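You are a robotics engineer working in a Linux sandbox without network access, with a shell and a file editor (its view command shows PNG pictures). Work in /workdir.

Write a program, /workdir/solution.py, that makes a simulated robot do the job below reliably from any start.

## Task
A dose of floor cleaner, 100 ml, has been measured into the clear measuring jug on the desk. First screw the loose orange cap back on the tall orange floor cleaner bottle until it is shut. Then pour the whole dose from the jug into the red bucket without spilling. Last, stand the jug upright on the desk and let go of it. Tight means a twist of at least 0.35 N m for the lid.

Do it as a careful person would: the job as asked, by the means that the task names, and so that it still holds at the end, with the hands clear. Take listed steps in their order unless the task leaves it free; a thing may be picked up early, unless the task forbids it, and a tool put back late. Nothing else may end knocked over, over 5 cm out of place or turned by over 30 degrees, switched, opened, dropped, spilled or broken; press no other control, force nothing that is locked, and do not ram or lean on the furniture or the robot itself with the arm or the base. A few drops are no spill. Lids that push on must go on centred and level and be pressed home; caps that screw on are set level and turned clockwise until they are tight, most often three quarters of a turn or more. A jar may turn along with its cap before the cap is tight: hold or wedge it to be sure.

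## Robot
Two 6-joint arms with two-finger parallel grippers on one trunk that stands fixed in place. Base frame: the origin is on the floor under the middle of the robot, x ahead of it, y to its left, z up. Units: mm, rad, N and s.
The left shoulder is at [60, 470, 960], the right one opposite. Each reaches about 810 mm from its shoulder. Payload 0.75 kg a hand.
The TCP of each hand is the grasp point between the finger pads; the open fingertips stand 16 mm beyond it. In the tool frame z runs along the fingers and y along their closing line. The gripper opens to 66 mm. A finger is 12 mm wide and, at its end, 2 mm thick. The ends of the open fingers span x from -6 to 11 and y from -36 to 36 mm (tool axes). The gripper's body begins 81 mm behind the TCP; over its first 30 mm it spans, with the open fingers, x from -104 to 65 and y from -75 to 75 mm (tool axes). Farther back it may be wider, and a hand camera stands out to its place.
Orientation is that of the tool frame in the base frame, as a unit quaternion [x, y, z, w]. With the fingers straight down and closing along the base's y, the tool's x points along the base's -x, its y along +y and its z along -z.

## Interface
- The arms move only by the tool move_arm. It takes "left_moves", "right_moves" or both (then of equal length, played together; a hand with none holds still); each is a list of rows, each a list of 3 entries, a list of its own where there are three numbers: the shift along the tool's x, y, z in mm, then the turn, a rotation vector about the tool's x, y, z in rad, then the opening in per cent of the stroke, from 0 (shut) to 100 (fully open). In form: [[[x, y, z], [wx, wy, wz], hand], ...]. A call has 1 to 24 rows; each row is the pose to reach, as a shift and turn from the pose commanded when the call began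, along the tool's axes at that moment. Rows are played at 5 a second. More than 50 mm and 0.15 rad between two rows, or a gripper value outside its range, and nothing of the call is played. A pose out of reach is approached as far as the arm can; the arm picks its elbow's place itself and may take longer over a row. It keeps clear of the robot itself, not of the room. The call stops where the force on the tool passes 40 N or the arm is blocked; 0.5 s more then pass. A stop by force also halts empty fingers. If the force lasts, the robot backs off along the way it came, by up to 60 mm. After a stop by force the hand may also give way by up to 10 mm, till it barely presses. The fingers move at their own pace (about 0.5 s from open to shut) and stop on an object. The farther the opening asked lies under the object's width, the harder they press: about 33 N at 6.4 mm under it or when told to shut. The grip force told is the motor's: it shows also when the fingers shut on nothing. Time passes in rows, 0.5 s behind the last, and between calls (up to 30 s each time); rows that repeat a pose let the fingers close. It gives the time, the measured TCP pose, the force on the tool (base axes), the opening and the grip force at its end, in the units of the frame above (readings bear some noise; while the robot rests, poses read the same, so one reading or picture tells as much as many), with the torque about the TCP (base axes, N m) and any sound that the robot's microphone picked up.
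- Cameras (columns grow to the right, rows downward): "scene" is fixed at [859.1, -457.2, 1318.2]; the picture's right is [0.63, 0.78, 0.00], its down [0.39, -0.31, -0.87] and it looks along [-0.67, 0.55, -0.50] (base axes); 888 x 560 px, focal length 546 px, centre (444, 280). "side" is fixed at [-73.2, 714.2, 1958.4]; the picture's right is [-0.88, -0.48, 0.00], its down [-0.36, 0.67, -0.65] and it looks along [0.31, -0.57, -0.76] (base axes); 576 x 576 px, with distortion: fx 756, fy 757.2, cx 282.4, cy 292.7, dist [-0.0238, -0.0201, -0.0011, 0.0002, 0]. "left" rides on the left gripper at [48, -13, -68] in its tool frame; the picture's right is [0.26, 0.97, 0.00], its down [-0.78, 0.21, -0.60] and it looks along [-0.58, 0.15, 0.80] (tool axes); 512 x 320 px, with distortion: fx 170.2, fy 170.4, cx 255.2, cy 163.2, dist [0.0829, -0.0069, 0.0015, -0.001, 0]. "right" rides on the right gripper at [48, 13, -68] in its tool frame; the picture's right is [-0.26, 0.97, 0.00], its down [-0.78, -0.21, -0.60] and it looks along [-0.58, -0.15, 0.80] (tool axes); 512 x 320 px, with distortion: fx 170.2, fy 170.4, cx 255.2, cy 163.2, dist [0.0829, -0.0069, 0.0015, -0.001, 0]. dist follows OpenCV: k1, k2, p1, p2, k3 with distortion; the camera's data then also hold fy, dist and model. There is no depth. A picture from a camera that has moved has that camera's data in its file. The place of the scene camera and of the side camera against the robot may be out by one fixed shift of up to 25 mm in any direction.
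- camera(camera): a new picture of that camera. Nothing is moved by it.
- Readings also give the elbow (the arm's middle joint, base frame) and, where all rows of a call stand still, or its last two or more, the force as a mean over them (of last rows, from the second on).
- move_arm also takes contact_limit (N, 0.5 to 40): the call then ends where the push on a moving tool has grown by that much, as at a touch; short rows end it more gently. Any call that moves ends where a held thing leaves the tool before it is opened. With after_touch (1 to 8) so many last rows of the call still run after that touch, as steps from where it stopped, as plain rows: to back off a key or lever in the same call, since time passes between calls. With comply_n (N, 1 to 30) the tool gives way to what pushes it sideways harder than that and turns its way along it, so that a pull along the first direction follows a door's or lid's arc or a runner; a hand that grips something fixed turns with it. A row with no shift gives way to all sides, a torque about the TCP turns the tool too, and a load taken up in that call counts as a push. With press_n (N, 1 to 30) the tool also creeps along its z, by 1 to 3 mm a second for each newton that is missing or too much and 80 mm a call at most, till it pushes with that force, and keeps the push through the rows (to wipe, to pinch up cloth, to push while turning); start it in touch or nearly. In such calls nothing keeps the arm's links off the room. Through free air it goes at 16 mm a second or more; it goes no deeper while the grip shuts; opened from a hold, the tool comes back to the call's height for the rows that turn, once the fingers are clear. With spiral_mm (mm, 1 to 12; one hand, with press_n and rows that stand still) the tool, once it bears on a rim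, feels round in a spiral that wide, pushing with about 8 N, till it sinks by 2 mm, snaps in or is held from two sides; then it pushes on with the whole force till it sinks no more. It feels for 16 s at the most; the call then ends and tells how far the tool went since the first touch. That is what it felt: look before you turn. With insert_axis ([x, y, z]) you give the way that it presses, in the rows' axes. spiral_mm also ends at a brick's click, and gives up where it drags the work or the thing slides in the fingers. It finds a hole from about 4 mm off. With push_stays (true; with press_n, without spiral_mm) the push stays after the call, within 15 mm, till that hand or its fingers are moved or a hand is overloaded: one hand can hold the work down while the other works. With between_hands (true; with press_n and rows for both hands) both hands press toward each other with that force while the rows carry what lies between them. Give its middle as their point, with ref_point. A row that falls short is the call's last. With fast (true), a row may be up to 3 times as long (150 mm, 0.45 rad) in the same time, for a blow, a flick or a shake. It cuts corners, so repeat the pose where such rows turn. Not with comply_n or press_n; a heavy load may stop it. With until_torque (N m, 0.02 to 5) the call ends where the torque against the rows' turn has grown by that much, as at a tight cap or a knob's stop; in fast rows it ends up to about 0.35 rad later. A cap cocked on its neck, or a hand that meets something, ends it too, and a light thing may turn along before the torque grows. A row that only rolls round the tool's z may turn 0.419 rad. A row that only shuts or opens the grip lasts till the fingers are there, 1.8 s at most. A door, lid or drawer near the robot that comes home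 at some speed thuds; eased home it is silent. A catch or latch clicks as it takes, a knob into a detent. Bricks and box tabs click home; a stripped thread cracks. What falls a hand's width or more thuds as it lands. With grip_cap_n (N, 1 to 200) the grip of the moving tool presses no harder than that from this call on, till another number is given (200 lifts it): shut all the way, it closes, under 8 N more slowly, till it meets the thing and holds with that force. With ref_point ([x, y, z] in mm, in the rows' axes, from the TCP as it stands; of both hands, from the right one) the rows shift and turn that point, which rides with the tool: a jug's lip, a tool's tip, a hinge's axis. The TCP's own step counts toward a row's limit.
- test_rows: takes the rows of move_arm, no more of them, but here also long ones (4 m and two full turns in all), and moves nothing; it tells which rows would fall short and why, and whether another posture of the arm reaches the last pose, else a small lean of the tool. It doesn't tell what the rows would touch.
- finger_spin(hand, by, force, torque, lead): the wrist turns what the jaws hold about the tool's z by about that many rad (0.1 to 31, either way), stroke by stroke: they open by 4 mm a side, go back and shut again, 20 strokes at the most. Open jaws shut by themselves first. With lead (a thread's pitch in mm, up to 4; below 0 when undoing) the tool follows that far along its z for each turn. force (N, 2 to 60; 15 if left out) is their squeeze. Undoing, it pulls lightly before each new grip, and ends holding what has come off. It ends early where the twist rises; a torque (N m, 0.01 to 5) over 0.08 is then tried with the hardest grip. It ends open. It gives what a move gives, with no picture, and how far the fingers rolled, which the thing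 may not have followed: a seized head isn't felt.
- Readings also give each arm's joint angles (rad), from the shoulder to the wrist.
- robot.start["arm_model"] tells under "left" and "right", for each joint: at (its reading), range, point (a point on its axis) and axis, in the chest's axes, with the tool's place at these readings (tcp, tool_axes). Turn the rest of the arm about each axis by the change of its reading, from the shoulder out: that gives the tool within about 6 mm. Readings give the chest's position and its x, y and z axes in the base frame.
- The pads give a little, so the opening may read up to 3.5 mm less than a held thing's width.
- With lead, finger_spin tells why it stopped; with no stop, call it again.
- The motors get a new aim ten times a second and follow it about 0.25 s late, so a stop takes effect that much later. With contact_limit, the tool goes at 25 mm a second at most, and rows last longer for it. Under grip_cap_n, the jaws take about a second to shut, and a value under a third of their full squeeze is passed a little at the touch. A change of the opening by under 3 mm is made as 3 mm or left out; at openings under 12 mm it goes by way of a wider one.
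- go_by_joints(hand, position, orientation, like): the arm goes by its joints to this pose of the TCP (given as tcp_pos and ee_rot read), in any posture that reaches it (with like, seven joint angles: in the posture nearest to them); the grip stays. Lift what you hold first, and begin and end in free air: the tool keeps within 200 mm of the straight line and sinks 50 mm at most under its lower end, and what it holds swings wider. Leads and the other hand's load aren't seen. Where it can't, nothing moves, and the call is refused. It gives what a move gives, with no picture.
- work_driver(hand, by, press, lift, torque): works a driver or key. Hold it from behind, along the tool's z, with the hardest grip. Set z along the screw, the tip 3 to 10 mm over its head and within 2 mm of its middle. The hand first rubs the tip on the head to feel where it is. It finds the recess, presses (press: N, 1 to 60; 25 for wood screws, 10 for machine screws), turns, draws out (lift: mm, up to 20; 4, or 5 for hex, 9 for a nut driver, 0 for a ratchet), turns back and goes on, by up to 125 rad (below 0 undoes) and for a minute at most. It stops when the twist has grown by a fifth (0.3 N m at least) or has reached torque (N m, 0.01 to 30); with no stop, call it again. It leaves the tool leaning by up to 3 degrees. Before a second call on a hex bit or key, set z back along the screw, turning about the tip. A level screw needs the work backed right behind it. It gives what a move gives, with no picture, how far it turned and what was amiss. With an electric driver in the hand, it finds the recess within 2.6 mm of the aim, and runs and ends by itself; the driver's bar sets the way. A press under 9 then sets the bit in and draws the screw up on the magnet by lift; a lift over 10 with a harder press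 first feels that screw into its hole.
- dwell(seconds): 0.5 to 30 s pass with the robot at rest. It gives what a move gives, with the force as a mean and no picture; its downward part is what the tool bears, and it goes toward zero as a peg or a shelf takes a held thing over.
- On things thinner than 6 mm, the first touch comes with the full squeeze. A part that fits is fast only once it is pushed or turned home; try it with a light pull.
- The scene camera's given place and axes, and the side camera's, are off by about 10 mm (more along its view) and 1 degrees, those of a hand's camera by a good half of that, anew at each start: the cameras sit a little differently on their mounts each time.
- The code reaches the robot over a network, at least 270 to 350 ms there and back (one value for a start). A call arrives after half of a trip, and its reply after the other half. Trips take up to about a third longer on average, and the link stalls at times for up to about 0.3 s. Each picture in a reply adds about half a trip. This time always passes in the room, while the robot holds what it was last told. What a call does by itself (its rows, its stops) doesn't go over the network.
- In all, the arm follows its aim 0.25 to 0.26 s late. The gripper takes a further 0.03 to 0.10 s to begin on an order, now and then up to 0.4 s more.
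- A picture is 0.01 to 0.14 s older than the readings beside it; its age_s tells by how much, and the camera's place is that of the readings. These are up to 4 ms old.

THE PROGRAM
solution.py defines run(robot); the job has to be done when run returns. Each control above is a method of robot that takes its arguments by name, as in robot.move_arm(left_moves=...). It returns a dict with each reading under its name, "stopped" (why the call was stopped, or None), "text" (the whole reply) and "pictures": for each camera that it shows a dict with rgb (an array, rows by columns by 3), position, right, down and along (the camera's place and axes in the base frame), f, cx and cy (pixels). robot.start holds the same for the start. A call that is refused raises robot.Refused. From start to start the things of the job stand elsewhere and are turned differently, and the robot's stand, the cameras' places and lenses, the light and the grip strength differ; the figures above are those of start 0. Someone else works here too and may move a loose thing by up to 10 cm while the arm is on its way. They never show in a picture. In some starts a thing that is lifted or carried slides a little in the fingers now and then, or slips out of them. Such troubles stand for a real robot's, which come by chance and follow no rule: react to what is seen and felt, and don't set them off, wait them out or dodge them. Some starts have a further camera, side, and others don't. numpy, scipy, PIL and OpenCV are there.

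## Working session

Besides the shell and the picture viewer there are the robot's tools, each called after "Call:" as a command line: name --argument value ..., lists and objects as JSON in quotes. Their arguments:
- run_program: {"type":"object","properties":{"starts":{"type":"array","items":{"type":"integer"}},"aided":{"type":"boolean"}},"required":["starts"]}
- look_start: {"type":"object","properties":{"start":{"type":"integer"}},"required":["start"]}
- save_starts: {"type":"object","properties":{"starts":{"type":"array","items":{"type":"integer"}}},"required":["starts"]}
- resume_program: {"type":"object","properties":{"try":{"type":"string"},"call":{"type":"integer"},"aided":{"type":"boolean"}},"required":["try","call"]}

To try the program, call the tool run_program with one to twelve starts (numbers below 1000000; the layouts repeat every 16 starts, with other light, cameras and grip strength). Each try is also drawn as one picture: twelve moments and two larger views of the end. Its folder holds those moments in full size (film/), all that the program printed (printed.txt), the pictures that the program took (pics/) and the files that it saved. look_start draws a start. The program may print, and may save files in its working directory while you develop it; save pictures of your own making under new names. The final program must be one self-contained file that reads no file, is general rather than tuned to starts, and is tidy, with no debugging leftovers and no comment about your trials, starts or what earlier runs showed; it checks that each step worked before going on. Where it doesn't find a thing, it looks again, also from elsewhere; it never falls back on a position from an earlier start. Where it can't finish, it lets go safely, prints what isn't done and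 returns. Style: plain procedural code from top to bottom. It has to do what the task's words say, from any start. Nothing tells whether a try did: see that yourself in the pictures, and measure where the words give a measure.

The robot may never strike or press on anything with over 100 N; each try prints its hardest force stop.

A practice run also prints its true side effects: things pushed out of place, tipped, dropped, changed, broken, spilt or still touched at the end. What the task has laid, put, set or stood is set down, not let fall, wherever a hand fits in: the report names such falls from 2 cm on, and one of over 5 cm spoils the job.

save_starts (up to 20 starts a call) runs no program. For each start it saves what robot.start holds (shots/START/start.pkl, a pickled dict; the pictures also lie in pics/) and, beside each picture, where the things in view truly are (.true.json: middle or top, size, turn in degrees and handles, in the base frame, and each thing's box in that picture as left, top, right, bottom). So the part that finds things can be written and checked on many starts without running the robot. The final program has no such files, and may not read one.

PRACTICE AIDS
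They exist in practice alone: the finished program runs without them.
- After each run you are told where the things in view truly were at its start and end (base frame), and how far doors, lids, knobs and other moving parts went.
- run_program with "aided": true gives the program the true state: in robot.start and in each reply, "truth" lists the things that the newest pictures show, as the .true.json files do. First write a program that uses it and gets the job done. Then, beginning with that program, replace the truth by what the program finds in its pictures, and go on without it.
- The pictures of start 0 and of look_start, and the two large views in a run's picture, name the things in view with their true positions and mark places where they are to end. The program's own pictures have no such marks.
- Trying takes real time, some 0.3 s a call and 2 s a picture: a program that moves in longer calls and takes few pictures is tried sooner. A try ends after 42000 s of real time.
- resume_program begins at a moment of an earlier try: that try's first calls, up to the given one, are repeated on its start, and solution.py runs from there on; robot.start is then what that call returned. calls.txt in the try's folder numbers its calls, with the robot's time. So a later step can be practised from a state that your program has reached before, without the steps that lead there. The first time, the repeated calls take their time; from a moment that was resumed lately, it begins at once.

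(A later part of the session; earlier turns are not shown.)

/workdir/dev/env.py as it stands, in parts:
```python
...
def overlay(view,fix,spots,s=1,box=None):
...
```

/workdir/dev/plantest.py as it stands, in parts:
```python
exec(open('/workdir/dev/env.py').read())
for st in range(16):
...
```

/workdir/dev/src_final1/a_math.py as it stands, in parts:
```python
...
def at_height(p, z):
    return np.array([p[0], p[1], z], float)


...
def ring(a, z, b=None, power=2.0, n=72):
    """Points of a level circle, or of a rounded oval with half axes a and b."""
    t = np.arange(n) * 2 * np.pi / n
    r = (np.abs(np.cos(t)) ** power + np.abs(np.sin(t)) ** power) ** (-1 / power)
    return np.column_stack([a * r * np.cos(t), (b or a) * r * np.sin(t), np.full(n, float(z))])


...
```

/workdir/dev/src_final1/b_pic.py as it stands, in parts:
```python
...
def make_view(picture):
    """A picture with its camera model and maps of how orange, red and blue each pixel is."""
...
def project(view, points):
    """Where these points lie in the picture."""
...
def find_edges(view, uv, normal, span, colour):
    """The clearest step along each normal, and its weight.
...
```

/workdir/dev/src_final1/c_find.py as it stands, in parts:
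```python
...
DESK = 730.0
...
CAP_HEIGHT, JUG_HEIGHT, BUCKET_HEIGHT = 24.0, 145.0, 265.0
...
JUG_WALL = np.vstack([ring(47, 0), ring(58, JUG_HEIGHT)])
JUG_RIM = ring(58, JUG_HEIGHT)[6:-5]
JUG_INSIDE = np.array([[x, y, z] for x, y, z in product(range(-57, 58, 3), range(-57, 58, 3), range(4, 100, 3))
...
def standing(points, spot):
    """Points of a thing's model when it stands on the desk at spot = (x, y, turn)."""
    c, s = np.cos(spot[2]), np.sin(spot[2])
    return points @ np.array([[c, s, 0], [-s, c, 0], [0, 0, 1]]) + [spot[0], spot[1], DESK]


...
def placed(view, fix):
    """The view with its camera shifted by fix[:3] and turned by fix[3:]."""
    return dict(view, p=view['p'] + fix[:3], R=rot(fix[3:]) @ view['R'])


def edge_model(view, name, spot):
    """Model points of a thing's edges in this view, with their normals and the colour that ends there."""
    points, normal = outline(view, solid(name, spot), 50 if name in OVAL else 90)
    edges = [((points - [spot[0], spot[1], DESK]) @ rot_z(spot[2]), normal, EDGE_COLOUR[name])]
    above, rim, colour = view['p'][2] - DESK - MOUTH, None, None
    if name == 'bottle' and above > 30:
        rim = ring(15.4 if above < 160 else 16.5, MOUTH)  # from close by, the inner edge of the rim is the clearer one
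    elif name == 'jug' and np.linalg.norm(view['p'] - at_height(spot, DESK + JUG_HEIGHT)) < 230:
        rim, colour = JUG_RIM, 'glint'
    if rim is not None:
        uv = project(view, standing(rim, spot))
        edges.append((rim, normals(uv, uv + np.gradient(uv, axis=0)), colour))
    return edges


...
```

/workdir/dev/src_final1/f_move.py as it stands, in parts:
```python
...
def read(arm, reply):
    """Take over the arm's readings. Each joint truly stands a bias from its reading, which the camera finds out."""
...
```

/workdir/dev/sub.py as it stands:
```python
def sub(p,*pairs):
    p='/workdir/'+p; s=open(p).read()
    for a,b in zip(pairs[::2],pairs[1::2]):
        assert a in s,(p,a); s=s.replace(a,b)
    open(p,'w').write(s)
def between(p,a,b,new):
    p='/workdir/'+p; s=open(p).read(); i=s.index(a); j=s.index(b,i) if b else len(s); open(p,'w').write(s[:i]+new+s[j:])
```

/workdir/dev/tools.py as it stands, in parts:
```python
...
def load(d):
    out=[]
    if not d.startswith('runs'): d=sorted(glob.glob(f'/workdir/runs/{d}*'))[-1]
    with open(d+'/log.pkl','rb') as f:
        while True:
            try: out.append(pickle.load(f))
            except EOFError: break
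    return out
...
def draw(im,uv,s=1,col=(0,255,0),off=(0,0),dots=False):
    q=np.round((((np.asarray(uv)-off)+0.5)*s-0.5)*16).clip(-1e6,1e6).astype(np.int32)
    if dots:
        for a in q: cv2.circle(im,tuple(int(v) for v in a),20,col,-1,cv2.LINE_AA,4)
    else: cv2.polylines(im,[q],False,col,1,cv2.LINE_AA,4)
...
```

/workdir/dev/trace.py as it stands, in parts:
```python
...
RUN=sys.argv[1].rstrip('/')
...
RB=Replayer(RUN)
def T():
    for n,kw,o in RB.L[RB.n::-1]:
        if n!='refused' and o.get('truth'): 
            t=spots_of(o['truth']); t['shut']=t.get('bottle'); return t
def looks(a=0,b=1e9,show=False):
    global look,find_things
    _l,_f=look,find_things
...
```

View /workdir/dev/v.png

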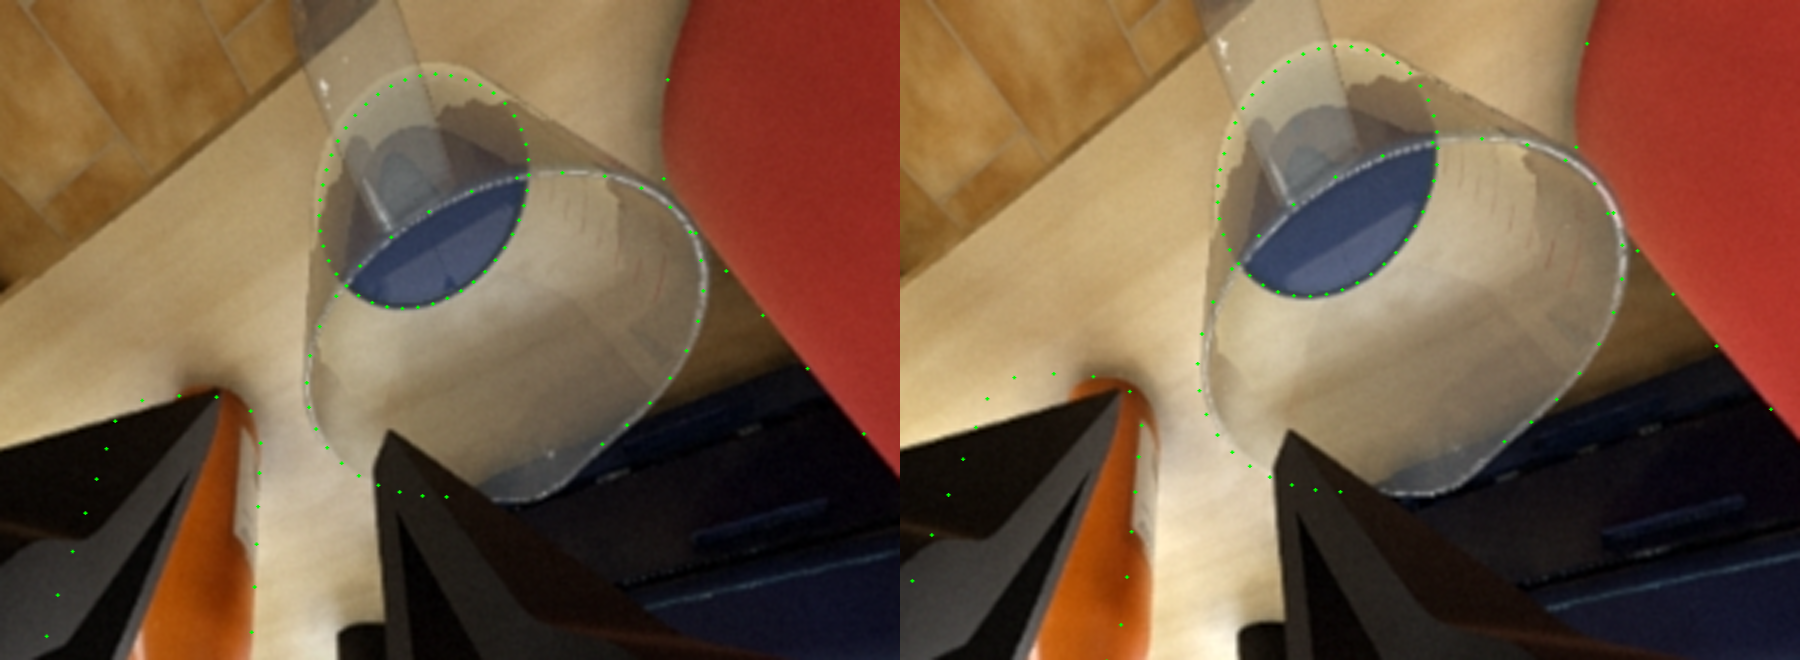

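```bash
cd /workdir && python3 - <<'E'
exec(open('dev/sub.py').read())
sub('dev/trace.py',"t['shut']=t.get('bottle'); return t\n","t['shut']=t.get('bottle'); return t\n    return {}\n")
E
cat > /tmp/h1.py <<'E'
_fit=fit
def fit(view,spots,known,doubt,start):
    r=_fit(view,spots,known,doubt,start)
    if 190<=RB.n<=222: print('   fit',RB.n,start.round(2),r[0].round(3),{k:(round(float(a),2),round(float(b),2)) for k,(a,b) in r[3].items()})
    return r
looks(190,222)
E
python3 dev/trace.py runs/043_start5007 "$(cat /tmp/h1.py)" | cut -c1-220
```

```text
   fit 192 [ 0 -2  0  0  0  0] [-1.79 -1.3   1.81 -0.01 -0.01 -0.  ] {'bucket': (0.1, 0.09), 'shut': (0.83, 0.46), 'jug': (0.94, 0.29)}
   fit 192 [ 0 -2  0  0  0  0] [-0.99 -0.66  2.87 -0.01 -0.01 -0.  ] {'bucket': (0.1, 0.1), 'shut': (0.82, 0.48)}
192 l jug fix [-1 -1  3] [-12  -8  -1] b [  2  -4   5  12  27 -51] buc shu
Trouble in pouring the dose: the jug is not where it was.
   fit 199 [0 0 0 0 0 0] [ 0.   -0.   -1.14  0.01  0.01 -0.  ] {'bucket': (0.62, 0.42), 'shut': (1.0, 0.56), 'jug': (1.0, 0.98)}
   fit 200 [0 0 0 0 0 0] [-0.    0.   -4.3  -0.   -0.01  0.  ] {'bucket': (1.0, 0.82), 'shut': (1.0, 0.92), 'jug': (1.0, 0.98)}
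   fit 202 [  2 -15   0   0   0   0] [ -1.55 -15.71   0.89  -0.    -0.    -0.  ] {'bucket': (0.37, 0.22), 'shut': (1.0, 0.91), 'jug': (1.0, 0.91)}
202 r  fix [ -2 -16   1] [ 0 -4 -2] b [ 23   3  12 -34   9 -19] buc shu jug
   fit 204 [-3  0  0  0  0  0] [-0.56 -0.57  0.    0.    0.01 -0.  ] {'bucket': (0.57, 0.45), 'shut': (0.77, 0.67), 'jug': (1.0, 0.87)}
204 r  fix [-1 -1  0] [ 1  5 -1] b [ 23   3  12 -29  10 -18] buc shu jug
   fit 207 [0 0 0 0 0 0] [-0.24  0.04 -0.23  0.    0.   -0.  ] {'bucket': (0.5, 0.4), 'shut': (0.26, 0.23), 'jug': (1.0, 0.49)}
207 l  fix [0 0 0] [ 1  2 -2] b [  2  -4   5  13  28 -52] buc shu jug
   fit 209 [ 0 -2  0  0  0  0] [-0.78 -0.65 -0.36  0.   -0.   -0.  ] {'bucket': (0.24, 0.2), 'shut': (1.0, 0.64), 'jug': (1.0, 0.7)}
209 l  fix [-1 -1  0] [ 1 -4 -1] b [  6  -4   7   9  26 -50] buc shu jug
   fit 213 [ 1 -1  0  0  0  0] [-0.28 -1.35 -1.21 -0.   -0.   -0.  ] {'bucket': (0.1, 0.1), 'shut': (0.8, 0.37), 'jug': (0.95, 0.57)}
213 l jug fix [ 0 -1 -1] [-1 -4 -2] b [  8  -1   6   5  22 -48] buc shu jug
   fit 216 [-2  0  0  0  0  0] [-0.62 -0.09 -0.03  0.    0.   -0.  ] {'bucket': (0.11, 0.04), 'shut': (0.26, 0.12), 'jug': (0.94, 0.64)}
   fit 216 [-2  0  0  0  0  0] [-0.46  0.3   0.01  0.01  0.    0.  ] {'shut': (0.25, 0.11), 'jug': (0.94, 0.64)}
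216 l jug fix [0 0 0] [5 3 0] b [  8   0   4   7  28 -49] shu jug
The cap is tight, the dose is in the bucket and the jug stands on the desk.
```

View /workdir/dev/v.png

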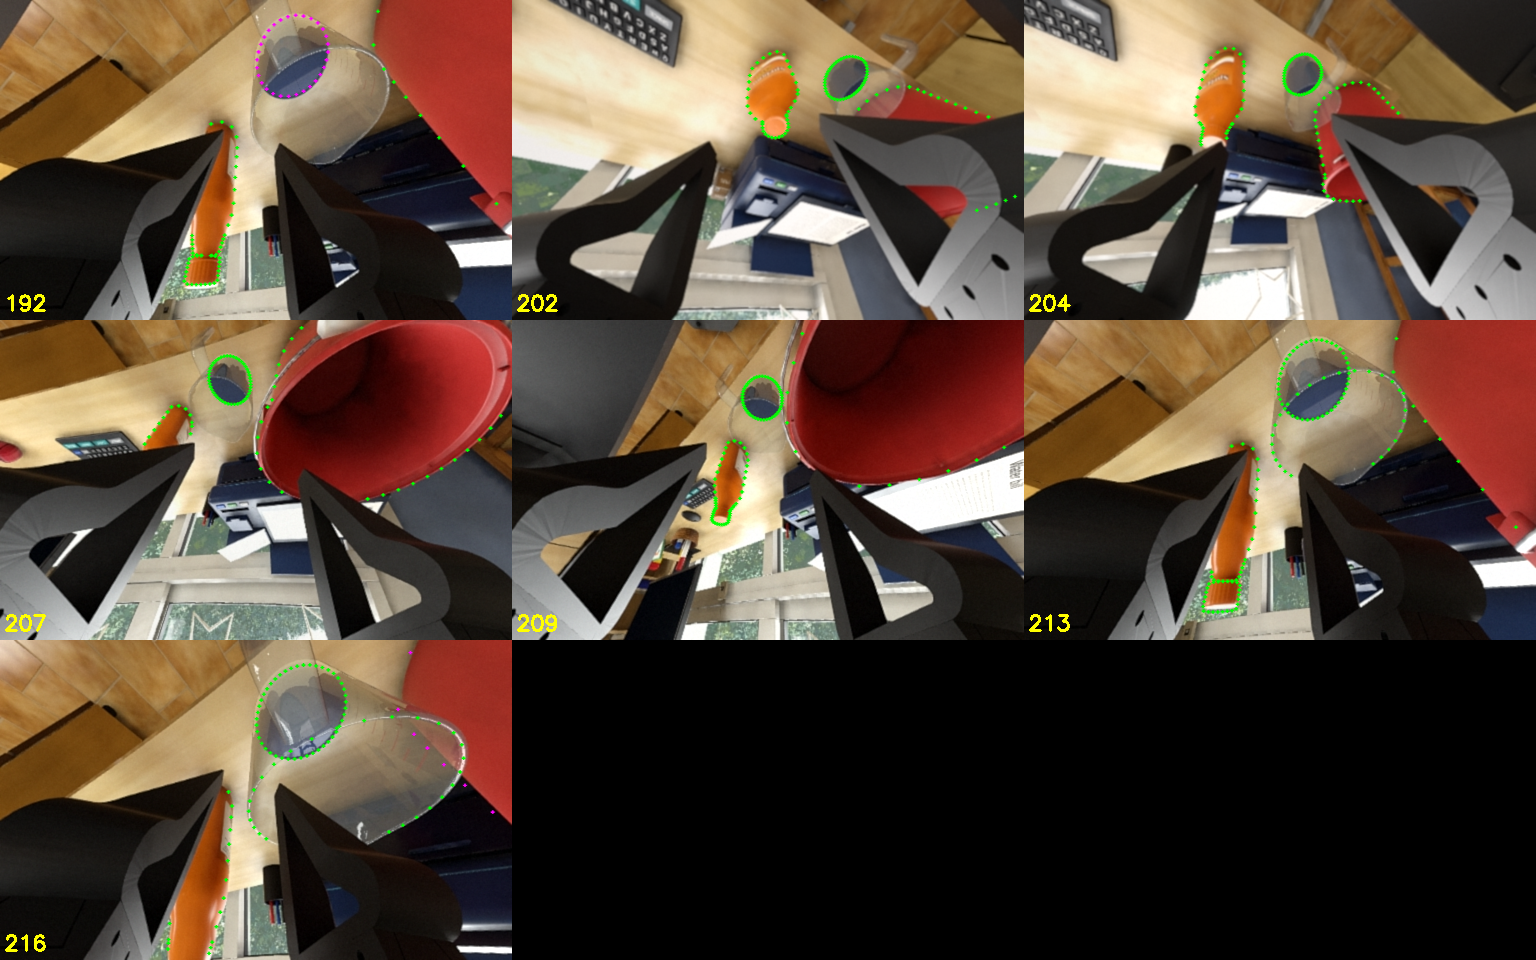

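```bash
cd /workdir && cat > /tmp/h2.py <<'E'
_l,_f=look,find_things
OUT=[]; NEED=[None]
def find_things(view,known,wanted,doubt):
    r=_f(view,known,wanted,doubt)
    if NEED[0]: OUT.append(dict(run=RUN,n=RB.n,need=NEED[0],rgb=view['image'].astype(np.uint8),view={k:view[k] for k in ('p','R','focal','centre','dist')},clear=view['clear'].astype(np.uint8),known={k:v.copy() for k,v in known.items()},doubt=doubt,r=(r[0],{k:v.copy() for k,v in r[2].items()})))
    return r
def look(arm,needed=None,wanted=(),adrift=1.0):
    NEED[0]=needed
    try: return _l(arm,needed,wanted,adrift)
    finally: NEED[0]=None
import atexit
atexit.register(lambda: pickle.dump(OUT,open('/tmp/near_'+os.path.basename(RUN)+'.pkl','wb')))
E
ls -d runs/039_* runs/041_* runs/043_* | xargs -P2 -I{} sh -c 'OMP_NUM_THREADS=1 python3 dev/trace.py {} "$(cat /tmp/h2.py)" | tail -1 | cut -c1-60'; ls /tmp/near_* | wc -l
```

```text
The cap is tight, the dose is in the bucket and the jug stan
The cap is tight, the dose is in the bucket and the jug stan
The cap is tight, the dose is in the bucket and the jug stan
The cap is tight, the dose is in the bucket and the jug stan
The cap is tight, the dose is in the bucket and the jug stan
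The cap is tight, the dose is in the bucket and the jug stan
The cap is tight, the dose is in the bucket and the jug stan
end: diverged at 266 move_arm
The cap is tight, the dose is in the bucket and the jug stan
end: diverged at 264 move_arm
end: diverged at 224 move_arm
end: diverged at 267 move_arm
end: diverged at 280 move_arm
end: diverged at 210 move_arm
end: diverged at 202 move_arm
end: diverged at 270 move_arm
The cap is tight, the dose is in the bucket and the jug stan
17
```

```bash
cd /workdir && cat > /tmp/t2.py <<'E'
exec(open('/workdir/dev/env.py').read())
src=open('src/c_find.py').read()
def variant(lim):
    exec(src.replace('< 230:','< %d:'%lim),globals())
def vw(c):
    v=c['view']; w=make_view(dict(rgb=c['rgb'],right=v['R'][:,0],down=v['R'][:,1],along=v['R'][:,2],position=v['p'],f=v['focal'][0],fy=v['focal'][1],cx=v['centre'][0],cy=v['centre'][1],dist=v['dist']))
    w['clear']=c['clear'].astype(np.float32); return w
R={}
for f in sorted(glob.glob('/tmp/near_*')):
    for c in pickle.load(open(f,'rb')):
        v=vw(c); o=[]
        d=np.linalg.norm(v['p']-at_height(c['known'][c['need']],DESK+JUG_HEIGHT))
        for lim in ((230,290) if c['need']=='jug' and d>215 else (230,)):
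            variant(lim); _fit=fit; S=[]
            def fit(*a):
                r=_fit(*a)
                if c['need'] in r[3]: S.append(r)
                return r
            fx,_,sp=find_things(v,c['known'],(),c['doubt'])
            a,b=max((s[3][c['need']] for s in S),key=lambda s:s[1]) if S else (0,0)
            o.append(round(float(b/max(a,.2)),2))
            if c['need']=='jug' and 'jug' in sp: o.append((sp['jug'][:2]-fx[:2]-c['known']['jug'][:2]).round().astype(int).tolist())
        R.setdefault(c['need'],[]).append((o[0],c['run'][-4:],c['n'],int(d),o[1:]))
for k,v in R.items():
    print(k,len(v)); 
    for x in sorted(v)[:(40 if k=='jug' else 6)]: print('  ',x)
E
python3 /tmp/t2.py
```

```text
bottle 43
   (0.83, 't112', 73, 273, [])
   (0.89, 't101', 24, 270, [])
   (0.89, 't112', 13, 257, [])
   (0.9, 't102', 130, 255, [])
   (0.9, 't112', 16, 212, [])
   (0.91, 't105', 70, 261, [])
cap 34
   (0.99, 't105', 56, 65, [])
   (1.0, '5007', 59, 101, [])
   (1.0, '5007', 61, 76, [])
   (1.0, 't100', 60, 70, [])
   (1.0, 't100', 65, 10, [])
   (1.0, 't101', 12, 101, [])
shut 68
   (0.55, 't111', 143, 150, [])
   (0.56, 't108', 152, 218, [])
   (0.6, 't108', 148, 259, [])
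   (0.62, 't109', 131, 142, [])
   (0.63, 't108', 135, 108, [])
   (0.65, 't114', 136, 179, [])
jug 39
   (0.31, '5007', 192, 176, [])
   (0.59, 't103', 168, 113, [[-1, 1]])
   (0.6, '5007', 213, 177, [[0, 3]])
   (0.6, 't110', 150, 173, [[2, 1]])
   (0.61, 't102', 17, 170, [[4, 1]])
   (0.61, 't102', 21, 120, [[0, 0]])
   (0.61, 't115', 144, 162, [[2, 0]])
   (0.62, 't115', 148, 116, [[1, 1]])
   (0.65, 't110', 155, 124, [[0, 1]])
   (0.65, 't112', 200, 169, [[2, 2]])
   (0.66, 't102', 260, 120, [[0, 1]])
   (0.67, 't100', 202, 168, [[2, 1]])
   (0.67, 't113', 150, 129, [[-1, 0]])
   (0.68, '5007', 216, 126, [[0, 2]])
   (0.68, 't111', 217, 101, [[1, 1]])
   (0.69, 't103', 164, 169, [[2, -4]])
   (0.7, 't100', 206, 116, [[0, 0]])
   (0.7, 't104', 198, 164, [[1, 4]])
   (0.7, 't106', 227, 182, [[1, 2]])
   (0.7, 't108', 203, 155, [[1, 4]])
   (0.71, 't108', 210, 107, [[0, 1]])
   (0.71, 't111', 212, 146, [[0, 4]])
   (0.71, 't113', 145, 182, [[1, 0]])
   (0.72, 't112', 205, 124, [[0, 1]])
   (0.73, 't104', 202, 110, [[0, 0]])
   (0.74, 't104', 274, 110, [[0, 0]])
   (0.76, 't105', 188, 160, [[-4, 5]])
   (0.76, 't114', 208, 172, [[0, 2]])
   (0.77, 't104', 271, 161, [[-1, 3]])
   (0.77, 't105', 193, 114, [[0, 3]])
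   (0.77, 't114', 211, 123, [[1, 2]])
   (0.82, 't107', 214, 109, [[-1, 1]])
   (0.83, 't106', 230, 133, [[0, 2]])
   (0.85, 't101', 145, 160, [[5, -2]])
   (0.85, 't107', 209, 166, [[6, 4]])
   (0.85, 't109', 194, 171, [[-3, 1]])
   (0.86, 't101', 149, 111, [[0, 0]])
   (0.87, 't109', 197, 126, [[0, 0]])
   (0.88, 't102', 258, 170, [[-2, 3]])
```

```bash
cd /workdir && cat > /tmp/t3.py <<'E'
exec(open('/tmp/t2.py').read().split('R={}')[0])
c=[c for c in pickle.load(open('/tmp/near_043_start5007.pkl','rb')) if c['n']==192][0]
v=vw(c); print(np.sqrt(np.diag(c['doubt'])).round(3),c['known'])
f,l,s,sh=fit(v,c['known'],c['known'],c['doubt'],np.array([0,-2,0,0,0,0.]))
print(f.round(3),s,sh)
cv2.imwrite('dev/v.png',np.hstack([overlay(v,np.zeros(6),c['known'],3,(200,0,450,200)),overlay(v,f,s,3,(200,0,450,200))])[...,::-1])
E
python3 /tmp/t3.py
```

```text
[2.94 2.22 2.38 0.01 0.01 0.01] {'bucket': array([388.98, 237.88,  -0.17]), 'shut': array([ 419.1 , -142.04,    2.61]), 'jug': array([348.69,  37.78,   0.  ])}
[-1.79 -1.3   1.81 -0.01 -0.01 -0.  ] {'bucket': array([389.71, 238.88,  -0.19]), 'shut': array([ 419.33, -142.75,    2.61]), 'jug': array([351.22,  38.37,  -0.08])} {'bucket': (np.float64(0.10303030303030303), np.float64(0.09090909090909091)), 'shut': (np.float64(0.8277097687007874), np.float64(0.4566929133858268)), 'jug': (np.float64(0.9403973509933775), np.float64(0.2913907284768212))}
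```

View /workdir/dev/v.png

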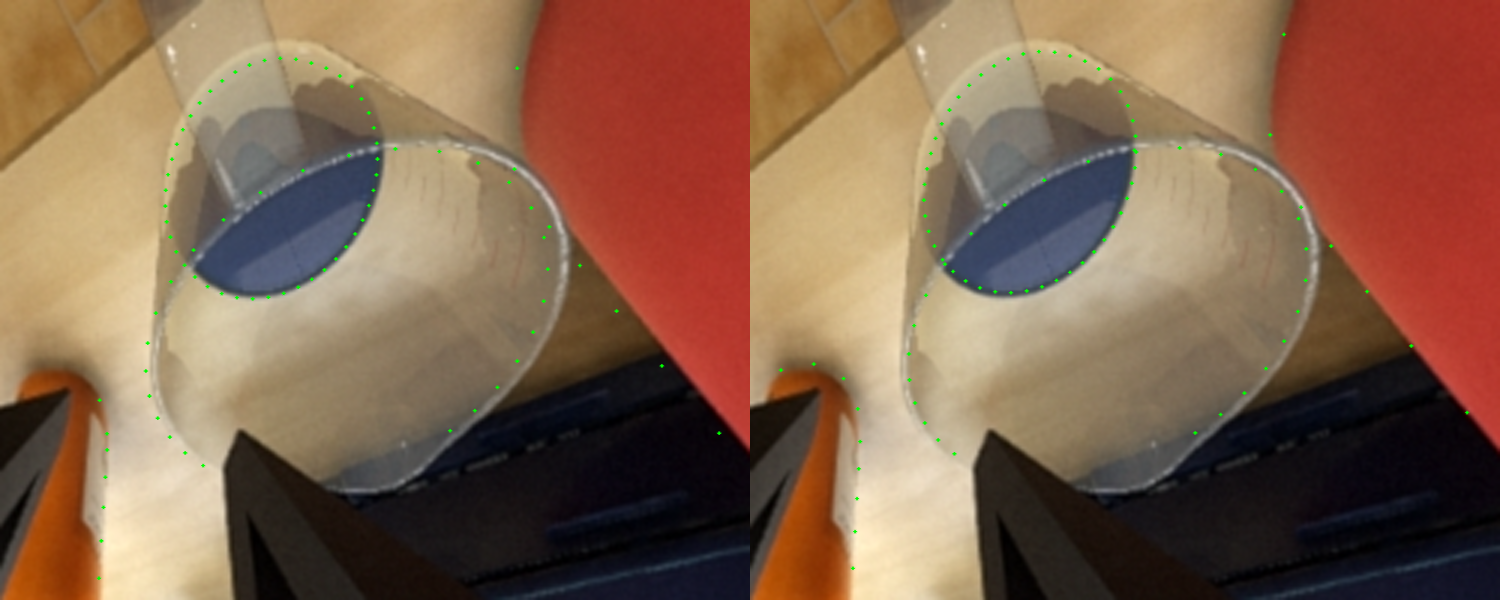

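```bash
cd /workdir && cat > /tmp/t4.py <<'E'
exec(open('/tmp/t2.py').read().split('R={}')[0])
V={}
V['now']=src
V['rim2']=src.replace("ring(58, JUG_HEIGHT)[6:-5]","ring(58, JUG_HEIGHT, n=144)[12:-10]")
V['open']=src.replace("        rim, colour = JUG_RIM, 'glint'\n","""        rim, colour = JUG_RIM, 'glint'
        thr = points + (view['p'] - points) * ((DESK + JUG_HEIGHT - points[:, 2]) / (view['p'][2] - points[:, 2]))[:, None]
        k = np.linalg.norm(thr[:, :2] - spot[:2], axis=1) < 55
        edges = [(edges[0][0][k], normal[k], 'blue')] if k.any() else []
""")
V['open2']=V['open'].replace("ring(58, JUG_HEIGHT)[6:-5]","ring(58, JUG_HEIGHT, n=144)[12:-10]")
V['rim3']=src.replace("ring(58, JUG_HEIGHT)[6:-5]","ring(58, JUG_HEIGHT, n=216)[18:-15]")
C=[c for f in sorted(glob.glob('/tmp/near_*')) for c in pickle.load(open(f,'rb')) if c['need']=='jug']
for name in sys.argv[1:]:
    exec(V[name],globals()); rng=np.random.default_rng(0); _fit=fit
    def fit(*a):
        r=_fit(*a)
        if 'jug' in r[3]: S.append(r)
        return r
    sh=[];sp=[];df=[]
    for c in C:
        v=vw(c); P=[]
        for k in range(5):
            d=np.r_[rng.normal(0,2.5,3),rng.normal(0,.008,3)]*(k>0); S=[]
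            w=placed(v,d); fx,_,s=find_things(w,c['known'],(),c['doubt'])
            r=max(S,key=lambda r:r[3]['jug'][1]); a,b=r[3]['jug']; sh.append(b/max(a,.2))
            w=placed(w,r[0]); P.append((at_height(r[2]['jug'],DESK+JUG_HEIGHT)-w['p'])@w['R'])
        P=np.array(P); sp.append(np.linalg.norm(P-np.median(P,0),axis=1).max())
        if 'jug' in c['r'][1]:
            w=placed(v,c['r'][0]); df.append(P[0]-(at_height(c['r'][1]['jug'],DESK+JUG_HEIGHT)-w['p'])@w['R'])
    print(name,'share',np.sort(sh)[:8].round(2),np.median(sh).round(2),'spread',np.sort(sp)[-6:].round(1),np.median(sp).round(1),'diff',np.mean(df,0).round(1),np.abs(df).max(0).round(1))
E
(OMP_NUM_THREADS=1 python3 /tmp/t4.py now rim2 rim3 &  OMP_NUM_THREADS=1 python3 /tmp/t4.py open open2; wait)
```

```text
open share [0.33 0.44 0.46 0.48 0.52 0.54 0.6  0.6 ] 0.89 spread [4.1 5.5 5.6 5.7 6.  9.5] 1.0 diff [ 0.  -0.1  0.1] [1.9 1.8 4. ]
open2 share [0.25 0.39 0.39 0.47 0.54 0.56 0.6  0.63] 0.86 spread [3.7 3.8 4.7 5.3 6.1 8.3] 0.7 diff [0. 0. 0.] [0.9 1.2 1.1]
now share [0.31 0.32 0.32 0.41 0.44 0.46 0.48 0.49] 0.7 spread [4.5 4.6 5.8 6.2 6.7 8.6] 1.3 diff [-0.  0. -0.] [0.4 0.4 0.4]
rim2 share [0.19 0.3  0.33 0.33 0.42 0.53 0.57 0.58] 0.73 spread [4.  4.3 4.3 5.1 6.  8.6] 0.7 diff [ 0.  0. -0.] [0.5 0.8 1. ]
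rim3 share [0.2  0.29 0.29 0.45 0.46 0.49 0.53 0.56] 0.74 spread [4.  4.2 4.4 5.  6.2 8. ] 0.7 diff [ 0.1  0.  -0. ] [0.8 0.8 1. ]
```

```bash
cd /workdir && sed -i "s/sh.append(b\/max(a,.2))/sh.append(b\/max(a,.2)); (print('  ',name,c['run'][-4:],c['n'],k,round(sh[-1],2),d[:3].round(),r[0][:3].round()) if sh[-1]<.55 or c['n']==192 and '5007' in c['run'] else 0)/" /tmp/t4.py && (OMP_NUM_THREADS=1 python3 /tmp/t4.py open >/tmp/a.txt &  OMP_NUM_THREADS=1 python3 /tmp/t4.py open2 > /tmp/b.txt; wait); cat /tmp/a.txt /tmp/b.txt
```

```text
   open t106 227 1 0.48 [-2. -1.  3.] [-1. -1. -0.]
   open t106 227 3 0.33 [-3.  1.  3.] [-1. -2. -0.]
   open t108 203 2 0.46 [-0. -2. -1.] [-2.  0.  4.]
   open 5007 192 0 0.54 [ 0. -0. -0.] [-2. -1.  2.]
   open 5007 192 1 0.83 [ 1.  3. -1.] [-1. -3. -0.]
   open 5007 192 2 0.52 [1. 1. 7.] [-3. -3.  0.]
   open 5007 192 3 0.83 [2. 0. 0.] [-1. -2. -1.]
   open 5007 192 4 0.85 [1. 3. 1.] [-2. -3. -2.]
   open 5007 213 2 0.44 [0. 3. 2.] [-3. -2.  2.]
open share [0.33 0.44 0.46 0.48 0.52 0.54 0.6  0.6 ] 0.89 spread [4.1 5.5 5.6 5.7 6.  9.5] 1.0 diff [ 0.  -0.1  0.1] [1.9 1.8 4. ]
   open2 t106 227 1 0.47 [-2. -1.  3.] [-1. -1. -1.]
   open2 t106 227 3 0.39 [-3.  1.  3.] [-1. -2. -1.]
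   open2 t108 203 2 0.54 [-0. -2. -1.] [-2.  0.  4.]
   open2 5007 192 0 0.8 [ 0. -0. -0.] [-1. -1. -1.]
   open2 5007 192 1 0.77 [ 1.  3. -1.] [-2. -3.  0.]
   open2 5007 192 2 0.39 [1. 1. 7.] [-4. -4. -1.]
   open2 5007 192 3 0.78 [2. 0. 0.] [-1. -1. -1.]
   open2 5007 192 4 0.77 [1. 3. 1.] [-2. -3. -2.]
   open2 5007 213 2 0.25 [0. 3. 2.] [-3. -2.  1.]
open2 share [0.25 0.39 0.39 0.47 0.54 0.56 0.6  0.63] 0.86 spread [3.7 3.8 4.7 5.3 6.1 8.3] 0.7 diff [0. 0. 0.] [0.9 1.2 1.1]
```

```bash
cd /workdir && cat > /tmp/t5.py <<'E'
exec(open('/tmp/t4.py').read().split('for name in sys.argv')[0])
exec(V['open2'],globals()); ims=[]
for run,n,d in (('t106',227,[-3,1,3]),('5007',213,[0,3,2])):
    c=[c for c in C if c['run'].endswith(run) and c['n']==n][0]
    v=placed(vw(c),np.r_[d,0,0,0])
    for dd in (np.zeros(6),):
        f,l,s,sh=fit(v,c['known'],c['known'],c['doubt'],np.zeros(6)); print(f.round(3),sh,np.sqrt(np.diag(c['doubt'])).round(3))
    w=placed(v,f); im=overlay(v,f,s,3,(180,0,450,200))
    pts,nr,col=edge_model(w,'jug',s['jug'])[-1]; uv=project(w,standing(pts,s['jug'])); e,wt=find_edges(v,uv,nr,7,col)
    draw(im,e[wt>0],3,(255,0,255),off=(180,0),dots=True); print(((uv-e)*nr).sum(1)[::4].round(1),wt[::4].round(1))
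    ims.append(im)
cv2.imwrite('dev/v.png',np.hstack(ims)[...,::-1])
E
python3 /tmp/t5.py
```

```text
[-0.18 -1.61 -0.45 -0.01 -0.01 -0.  ] {'bucket': (np.float64(0.10843373493975904), np.float64(0.0783132530120482)), 'shut': (np.float64(0.78946875), np.float64(0.488)), 'jug': (np.float64(0.9395973154362416), np.float64(0.4161073825503356))} [2.93 2.24 2.37 0.01 0.01 0.01]
[ 1.4  1.1  1.1  1.8  1.9  2.   2.5  3.   2.9  0.5  2.8  2.6  1.7  1.7  1.5  1.4  1.3  1.9 -6.7  0.   1.3  4.7  4.7  4.9 -1.8  2.2  2.5  2.3 -0.2 -3.3  0.7] [1.  1.  1.  1.  1.  1.  1.  1.  1.  1.  1.  1.  1.  1.  1.  0.4 1.  1.  0.  0.  0.7 0.2 0.6 0.1 0.  0.9 0.2 1.  0.  0.  0. ]
[-2.38 -2.34  0.94 -0.01 -0.01 -0.  ] {'bucket': (np.float64(0.11651234567901235), np.float64(0.08641975308641975)), 'shut': (np.float64(0.7937112603305785), np.float64(0.5371900826446281)), 'jug': (np.float64(0.8838709677419355), np.float64(0.23870967741935484))} [3.12 2.33 2.39 0.01 0.01 0.01]
[ 2.6  2.1  1.4  1.3  1.7  1.8  1.9  1.9  2.1  2.2  2.1 -1.1 -1.1  1.3  1.1  1.1  1.4  1.2  1.3 -2.2 -1.4  5.   4.9  5.9  4.5  4.7 -3.2  3.8  0.4 -4.4 -4. ] [1.  1.  1.  1.  1.  1.  1.  1.  1.  1.  1.  1.  0.2 1.  1.  1.  0.6 1.  1.  0.  0.2 0.6 0.7 0.  0.4 0.  0.2 0.  0.  0.  0. ]
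```

View /workdir/dev/v.png

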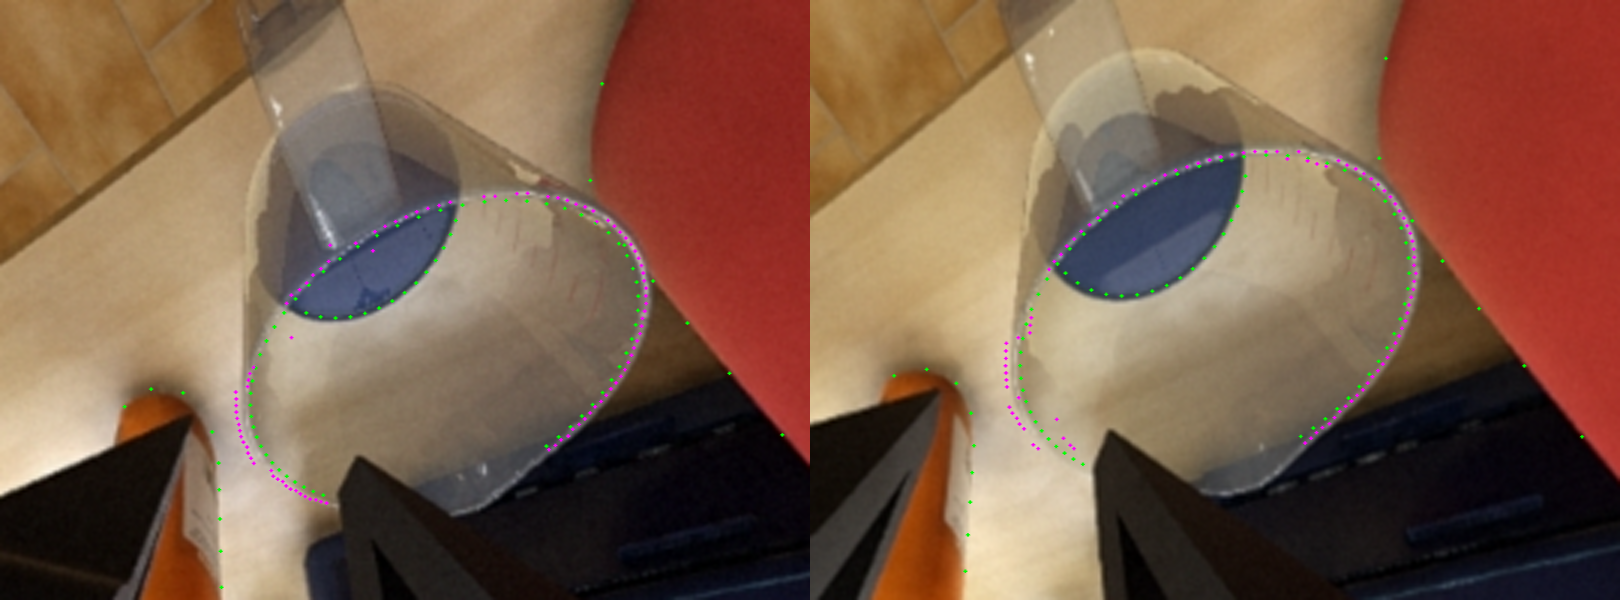

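```bash
cd /workdir && cat > /tmp/t6.py <<'E'
exec(open('/tmp/t4.py').read().split('for name in sys.argv')[0])
exec(V['open2'],globals())
for r,h in eval(sys.argv[1]):
    JUG_RIM=ring(r,h,n=144)[12:-10]; res=[];dz=[];S=[];near=[];RS=[]
    for c in C:
        v=vw(c); f,l,s,sh=fit(v,c['known'],c['known'],c['doubt'],c['r'][0]); w=placed(v,f)
        pts,nr,col=edge_model(w,'jug',s['jug'])[-1]; uv=project(w,standing(pts,s['jug'])); e,wt=find_edges(v,uv,nr,4,col)
        res.append(np.median(((uv-e)*nr).sum(1)[wt>.5])); dz.append(f[2]); S.append(sh['jug'][1]/sh['jug'][0]); near.append(np.linalg.norm(w['p']-at_height(s['jug'],DESK+145))<150)
    res,dz,near=np.array(res),np.array(dz),np.array(near)
    print(r,h,'res far %.2f near %.2f'%(res[~near].mean(),res[near].mean()),'max %.2f min %.2f'%(res.max(),res.min()),'dz far %.2f near %.2f'%(dz[~near].mean(),dz[near].mean()),'share %.3f min %.2f'%(np.mean(S),min(S)))
E
(OMP_NUM_THREADS=1 python3 /tmp/t6.py "[(58,145),(59,145),(60,145),(61,145)]" >/tmp/a.txt &  OMP_NUM_THREADS=1 python3 /tmp/t6.py "[(58,148),(59,147),(60,143),(59,143)]" > /tmp/b.txt; wait); cat /tmp/a.txt /tmp/b.txt; grep -h -A12 '"measuring jug"' shots/0/pics/000_scene.true.json | tr -d ' \n' | cut -c1-400
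```

```text
58 145 res far 0.17 near -0.04 max 1.24 min -0.23 dz far -0.42 near -0.01 share 0.850 min 0.47
59 145 res far 0.05 near -0.16 max 2.41 min -1.27 dz far 1.03 near 0.90 share 0.861 min 0.59
60 145 res far -0.17 near -0.41 max 2.26 min -1.61 dz far 2.64 near 1.65 share 0.840 min 0.54
61 145 res far -0.67 near -0.90 max 0.91 min -2.49 dz far 3.60 near 2.24 share 0.820 min 0.48
58 148 res far 0.11 near 0.03 max 1.28 min -2.10 dz far 2.77 near 3.05 share 0.800 min 0.56
59 147 res far -0.01 near -0.16 max 1.97 min -2.05 dz far 3.26 near 2.81 share 0.839 min 0.58
60 143 res far -0.20 near -0.75 max 1.40 min -1.68 dz far 0.54 near -0.50 share 0.839 min 0.58
59 143 res far 0.10 near -0.22 max 2.09 min -1.82 dz far -1.07 near -1.34 share 0.850 min 0.61
{"time_s":0.0,"things":[{"name":"cleanerbottle","centre":[425.0,-145.0,854.0],"size":[100.0,62.0,248.0],"yaw":-51.0,"tilt":0,"foot_top_z":[730.0,978.0],"box":[389,297,444,472]},{"name":"measuringjug","centre":[345.0,-10.0,802.0],"size":[173.0,120.0,145.0],"yaw":180.0,"tilt":0,"foot_top_z":[730.0,875.0],"handles":[[265.0,-10.0,810.0]],"box":[420,285,506,403]},{"name":"bucket","centre":[421.0,210.0,
```

```bash
cd /workdir && for d in runs/03[4-9]_* runs/04*; do n=$(grep -oh "Trouble in [^.]*\." $d/printed.txt | sort | uniq -c | sed 's/Trouble in//; s/  */ /g' | tr '\n' ';'); [ -n "$n" ] && echo "$(basename $d):$n"; done | cut -c1-330; ls runs/042_start5009
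```

```text
034_start2: 2 putting the cap on: the cap does not go over the neck.;
034_start8: 2 standing the jug on the desk: the left arm was stopped on its way.;
034_start9: 2 screwing the cap tight: the right arm was stopped on its way.;
035_start13: 1 pouring the dose: the jug is not where it was.;
035_start14: 3 pouring the dose: the jug cannot be found.; 1 pouring the dose: the jug slipped out of the fingers.;
035_start15: 4 putting the cap on: the cap has been moved.;
036_start1: 5 pouring the dose: the jug has slid too far in the fingers.;
036_start14: 4 pouring the dose: the jug has slid too far in the fingers.; 1 pouring the dose: the jug is not where it was.;
037_start17: 4 pouring the dose: the jug cannot be found.; 1 pouring the dose: the jug is not empty.;
037_start18: 1 putting the cap on: the bottle has been moved.; 2 putting the cap on: the bottle is not where it was.; 1 putting the cap on: the bottle slipped out of the fingers.; 1 putting the cap on: the right arm was stopped on its way.;
038_start17: 4 pouring the dose: the jug cannot be found.; 1 pouring the dose: the jug is not empty.;
038_start29: 1 pouring the dose: the bucket has been moved.;
039_start104: 1 pouring the dose: the jug has slid in the fingers.;
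039_start106: 1 putting the cap on: the bottle slipped out of the fingers.;
042_start5000: 2 pouring the dose: the jug has slid in the fingers.;
042_start5002: 1 pouring the dose: the jug slipped out of the fingers.;
042_start5005: 1 pouring the dose: the bucket has been moved.;
042_start5006: 1 screwing the cap tight: the shut is not where it was.;
042_start5007: 5 pouring the dose: the jug is not where it was.;
042_start5009: 1 pouring the dose: the bucket has been moved.; 4 pouring the dose: there is no room to take the jug.;
043_start5007: 1 pouring the dose: the jug is not where it was.;
calls.txt
film
film.png
pics
printed.txt
solution.py
```

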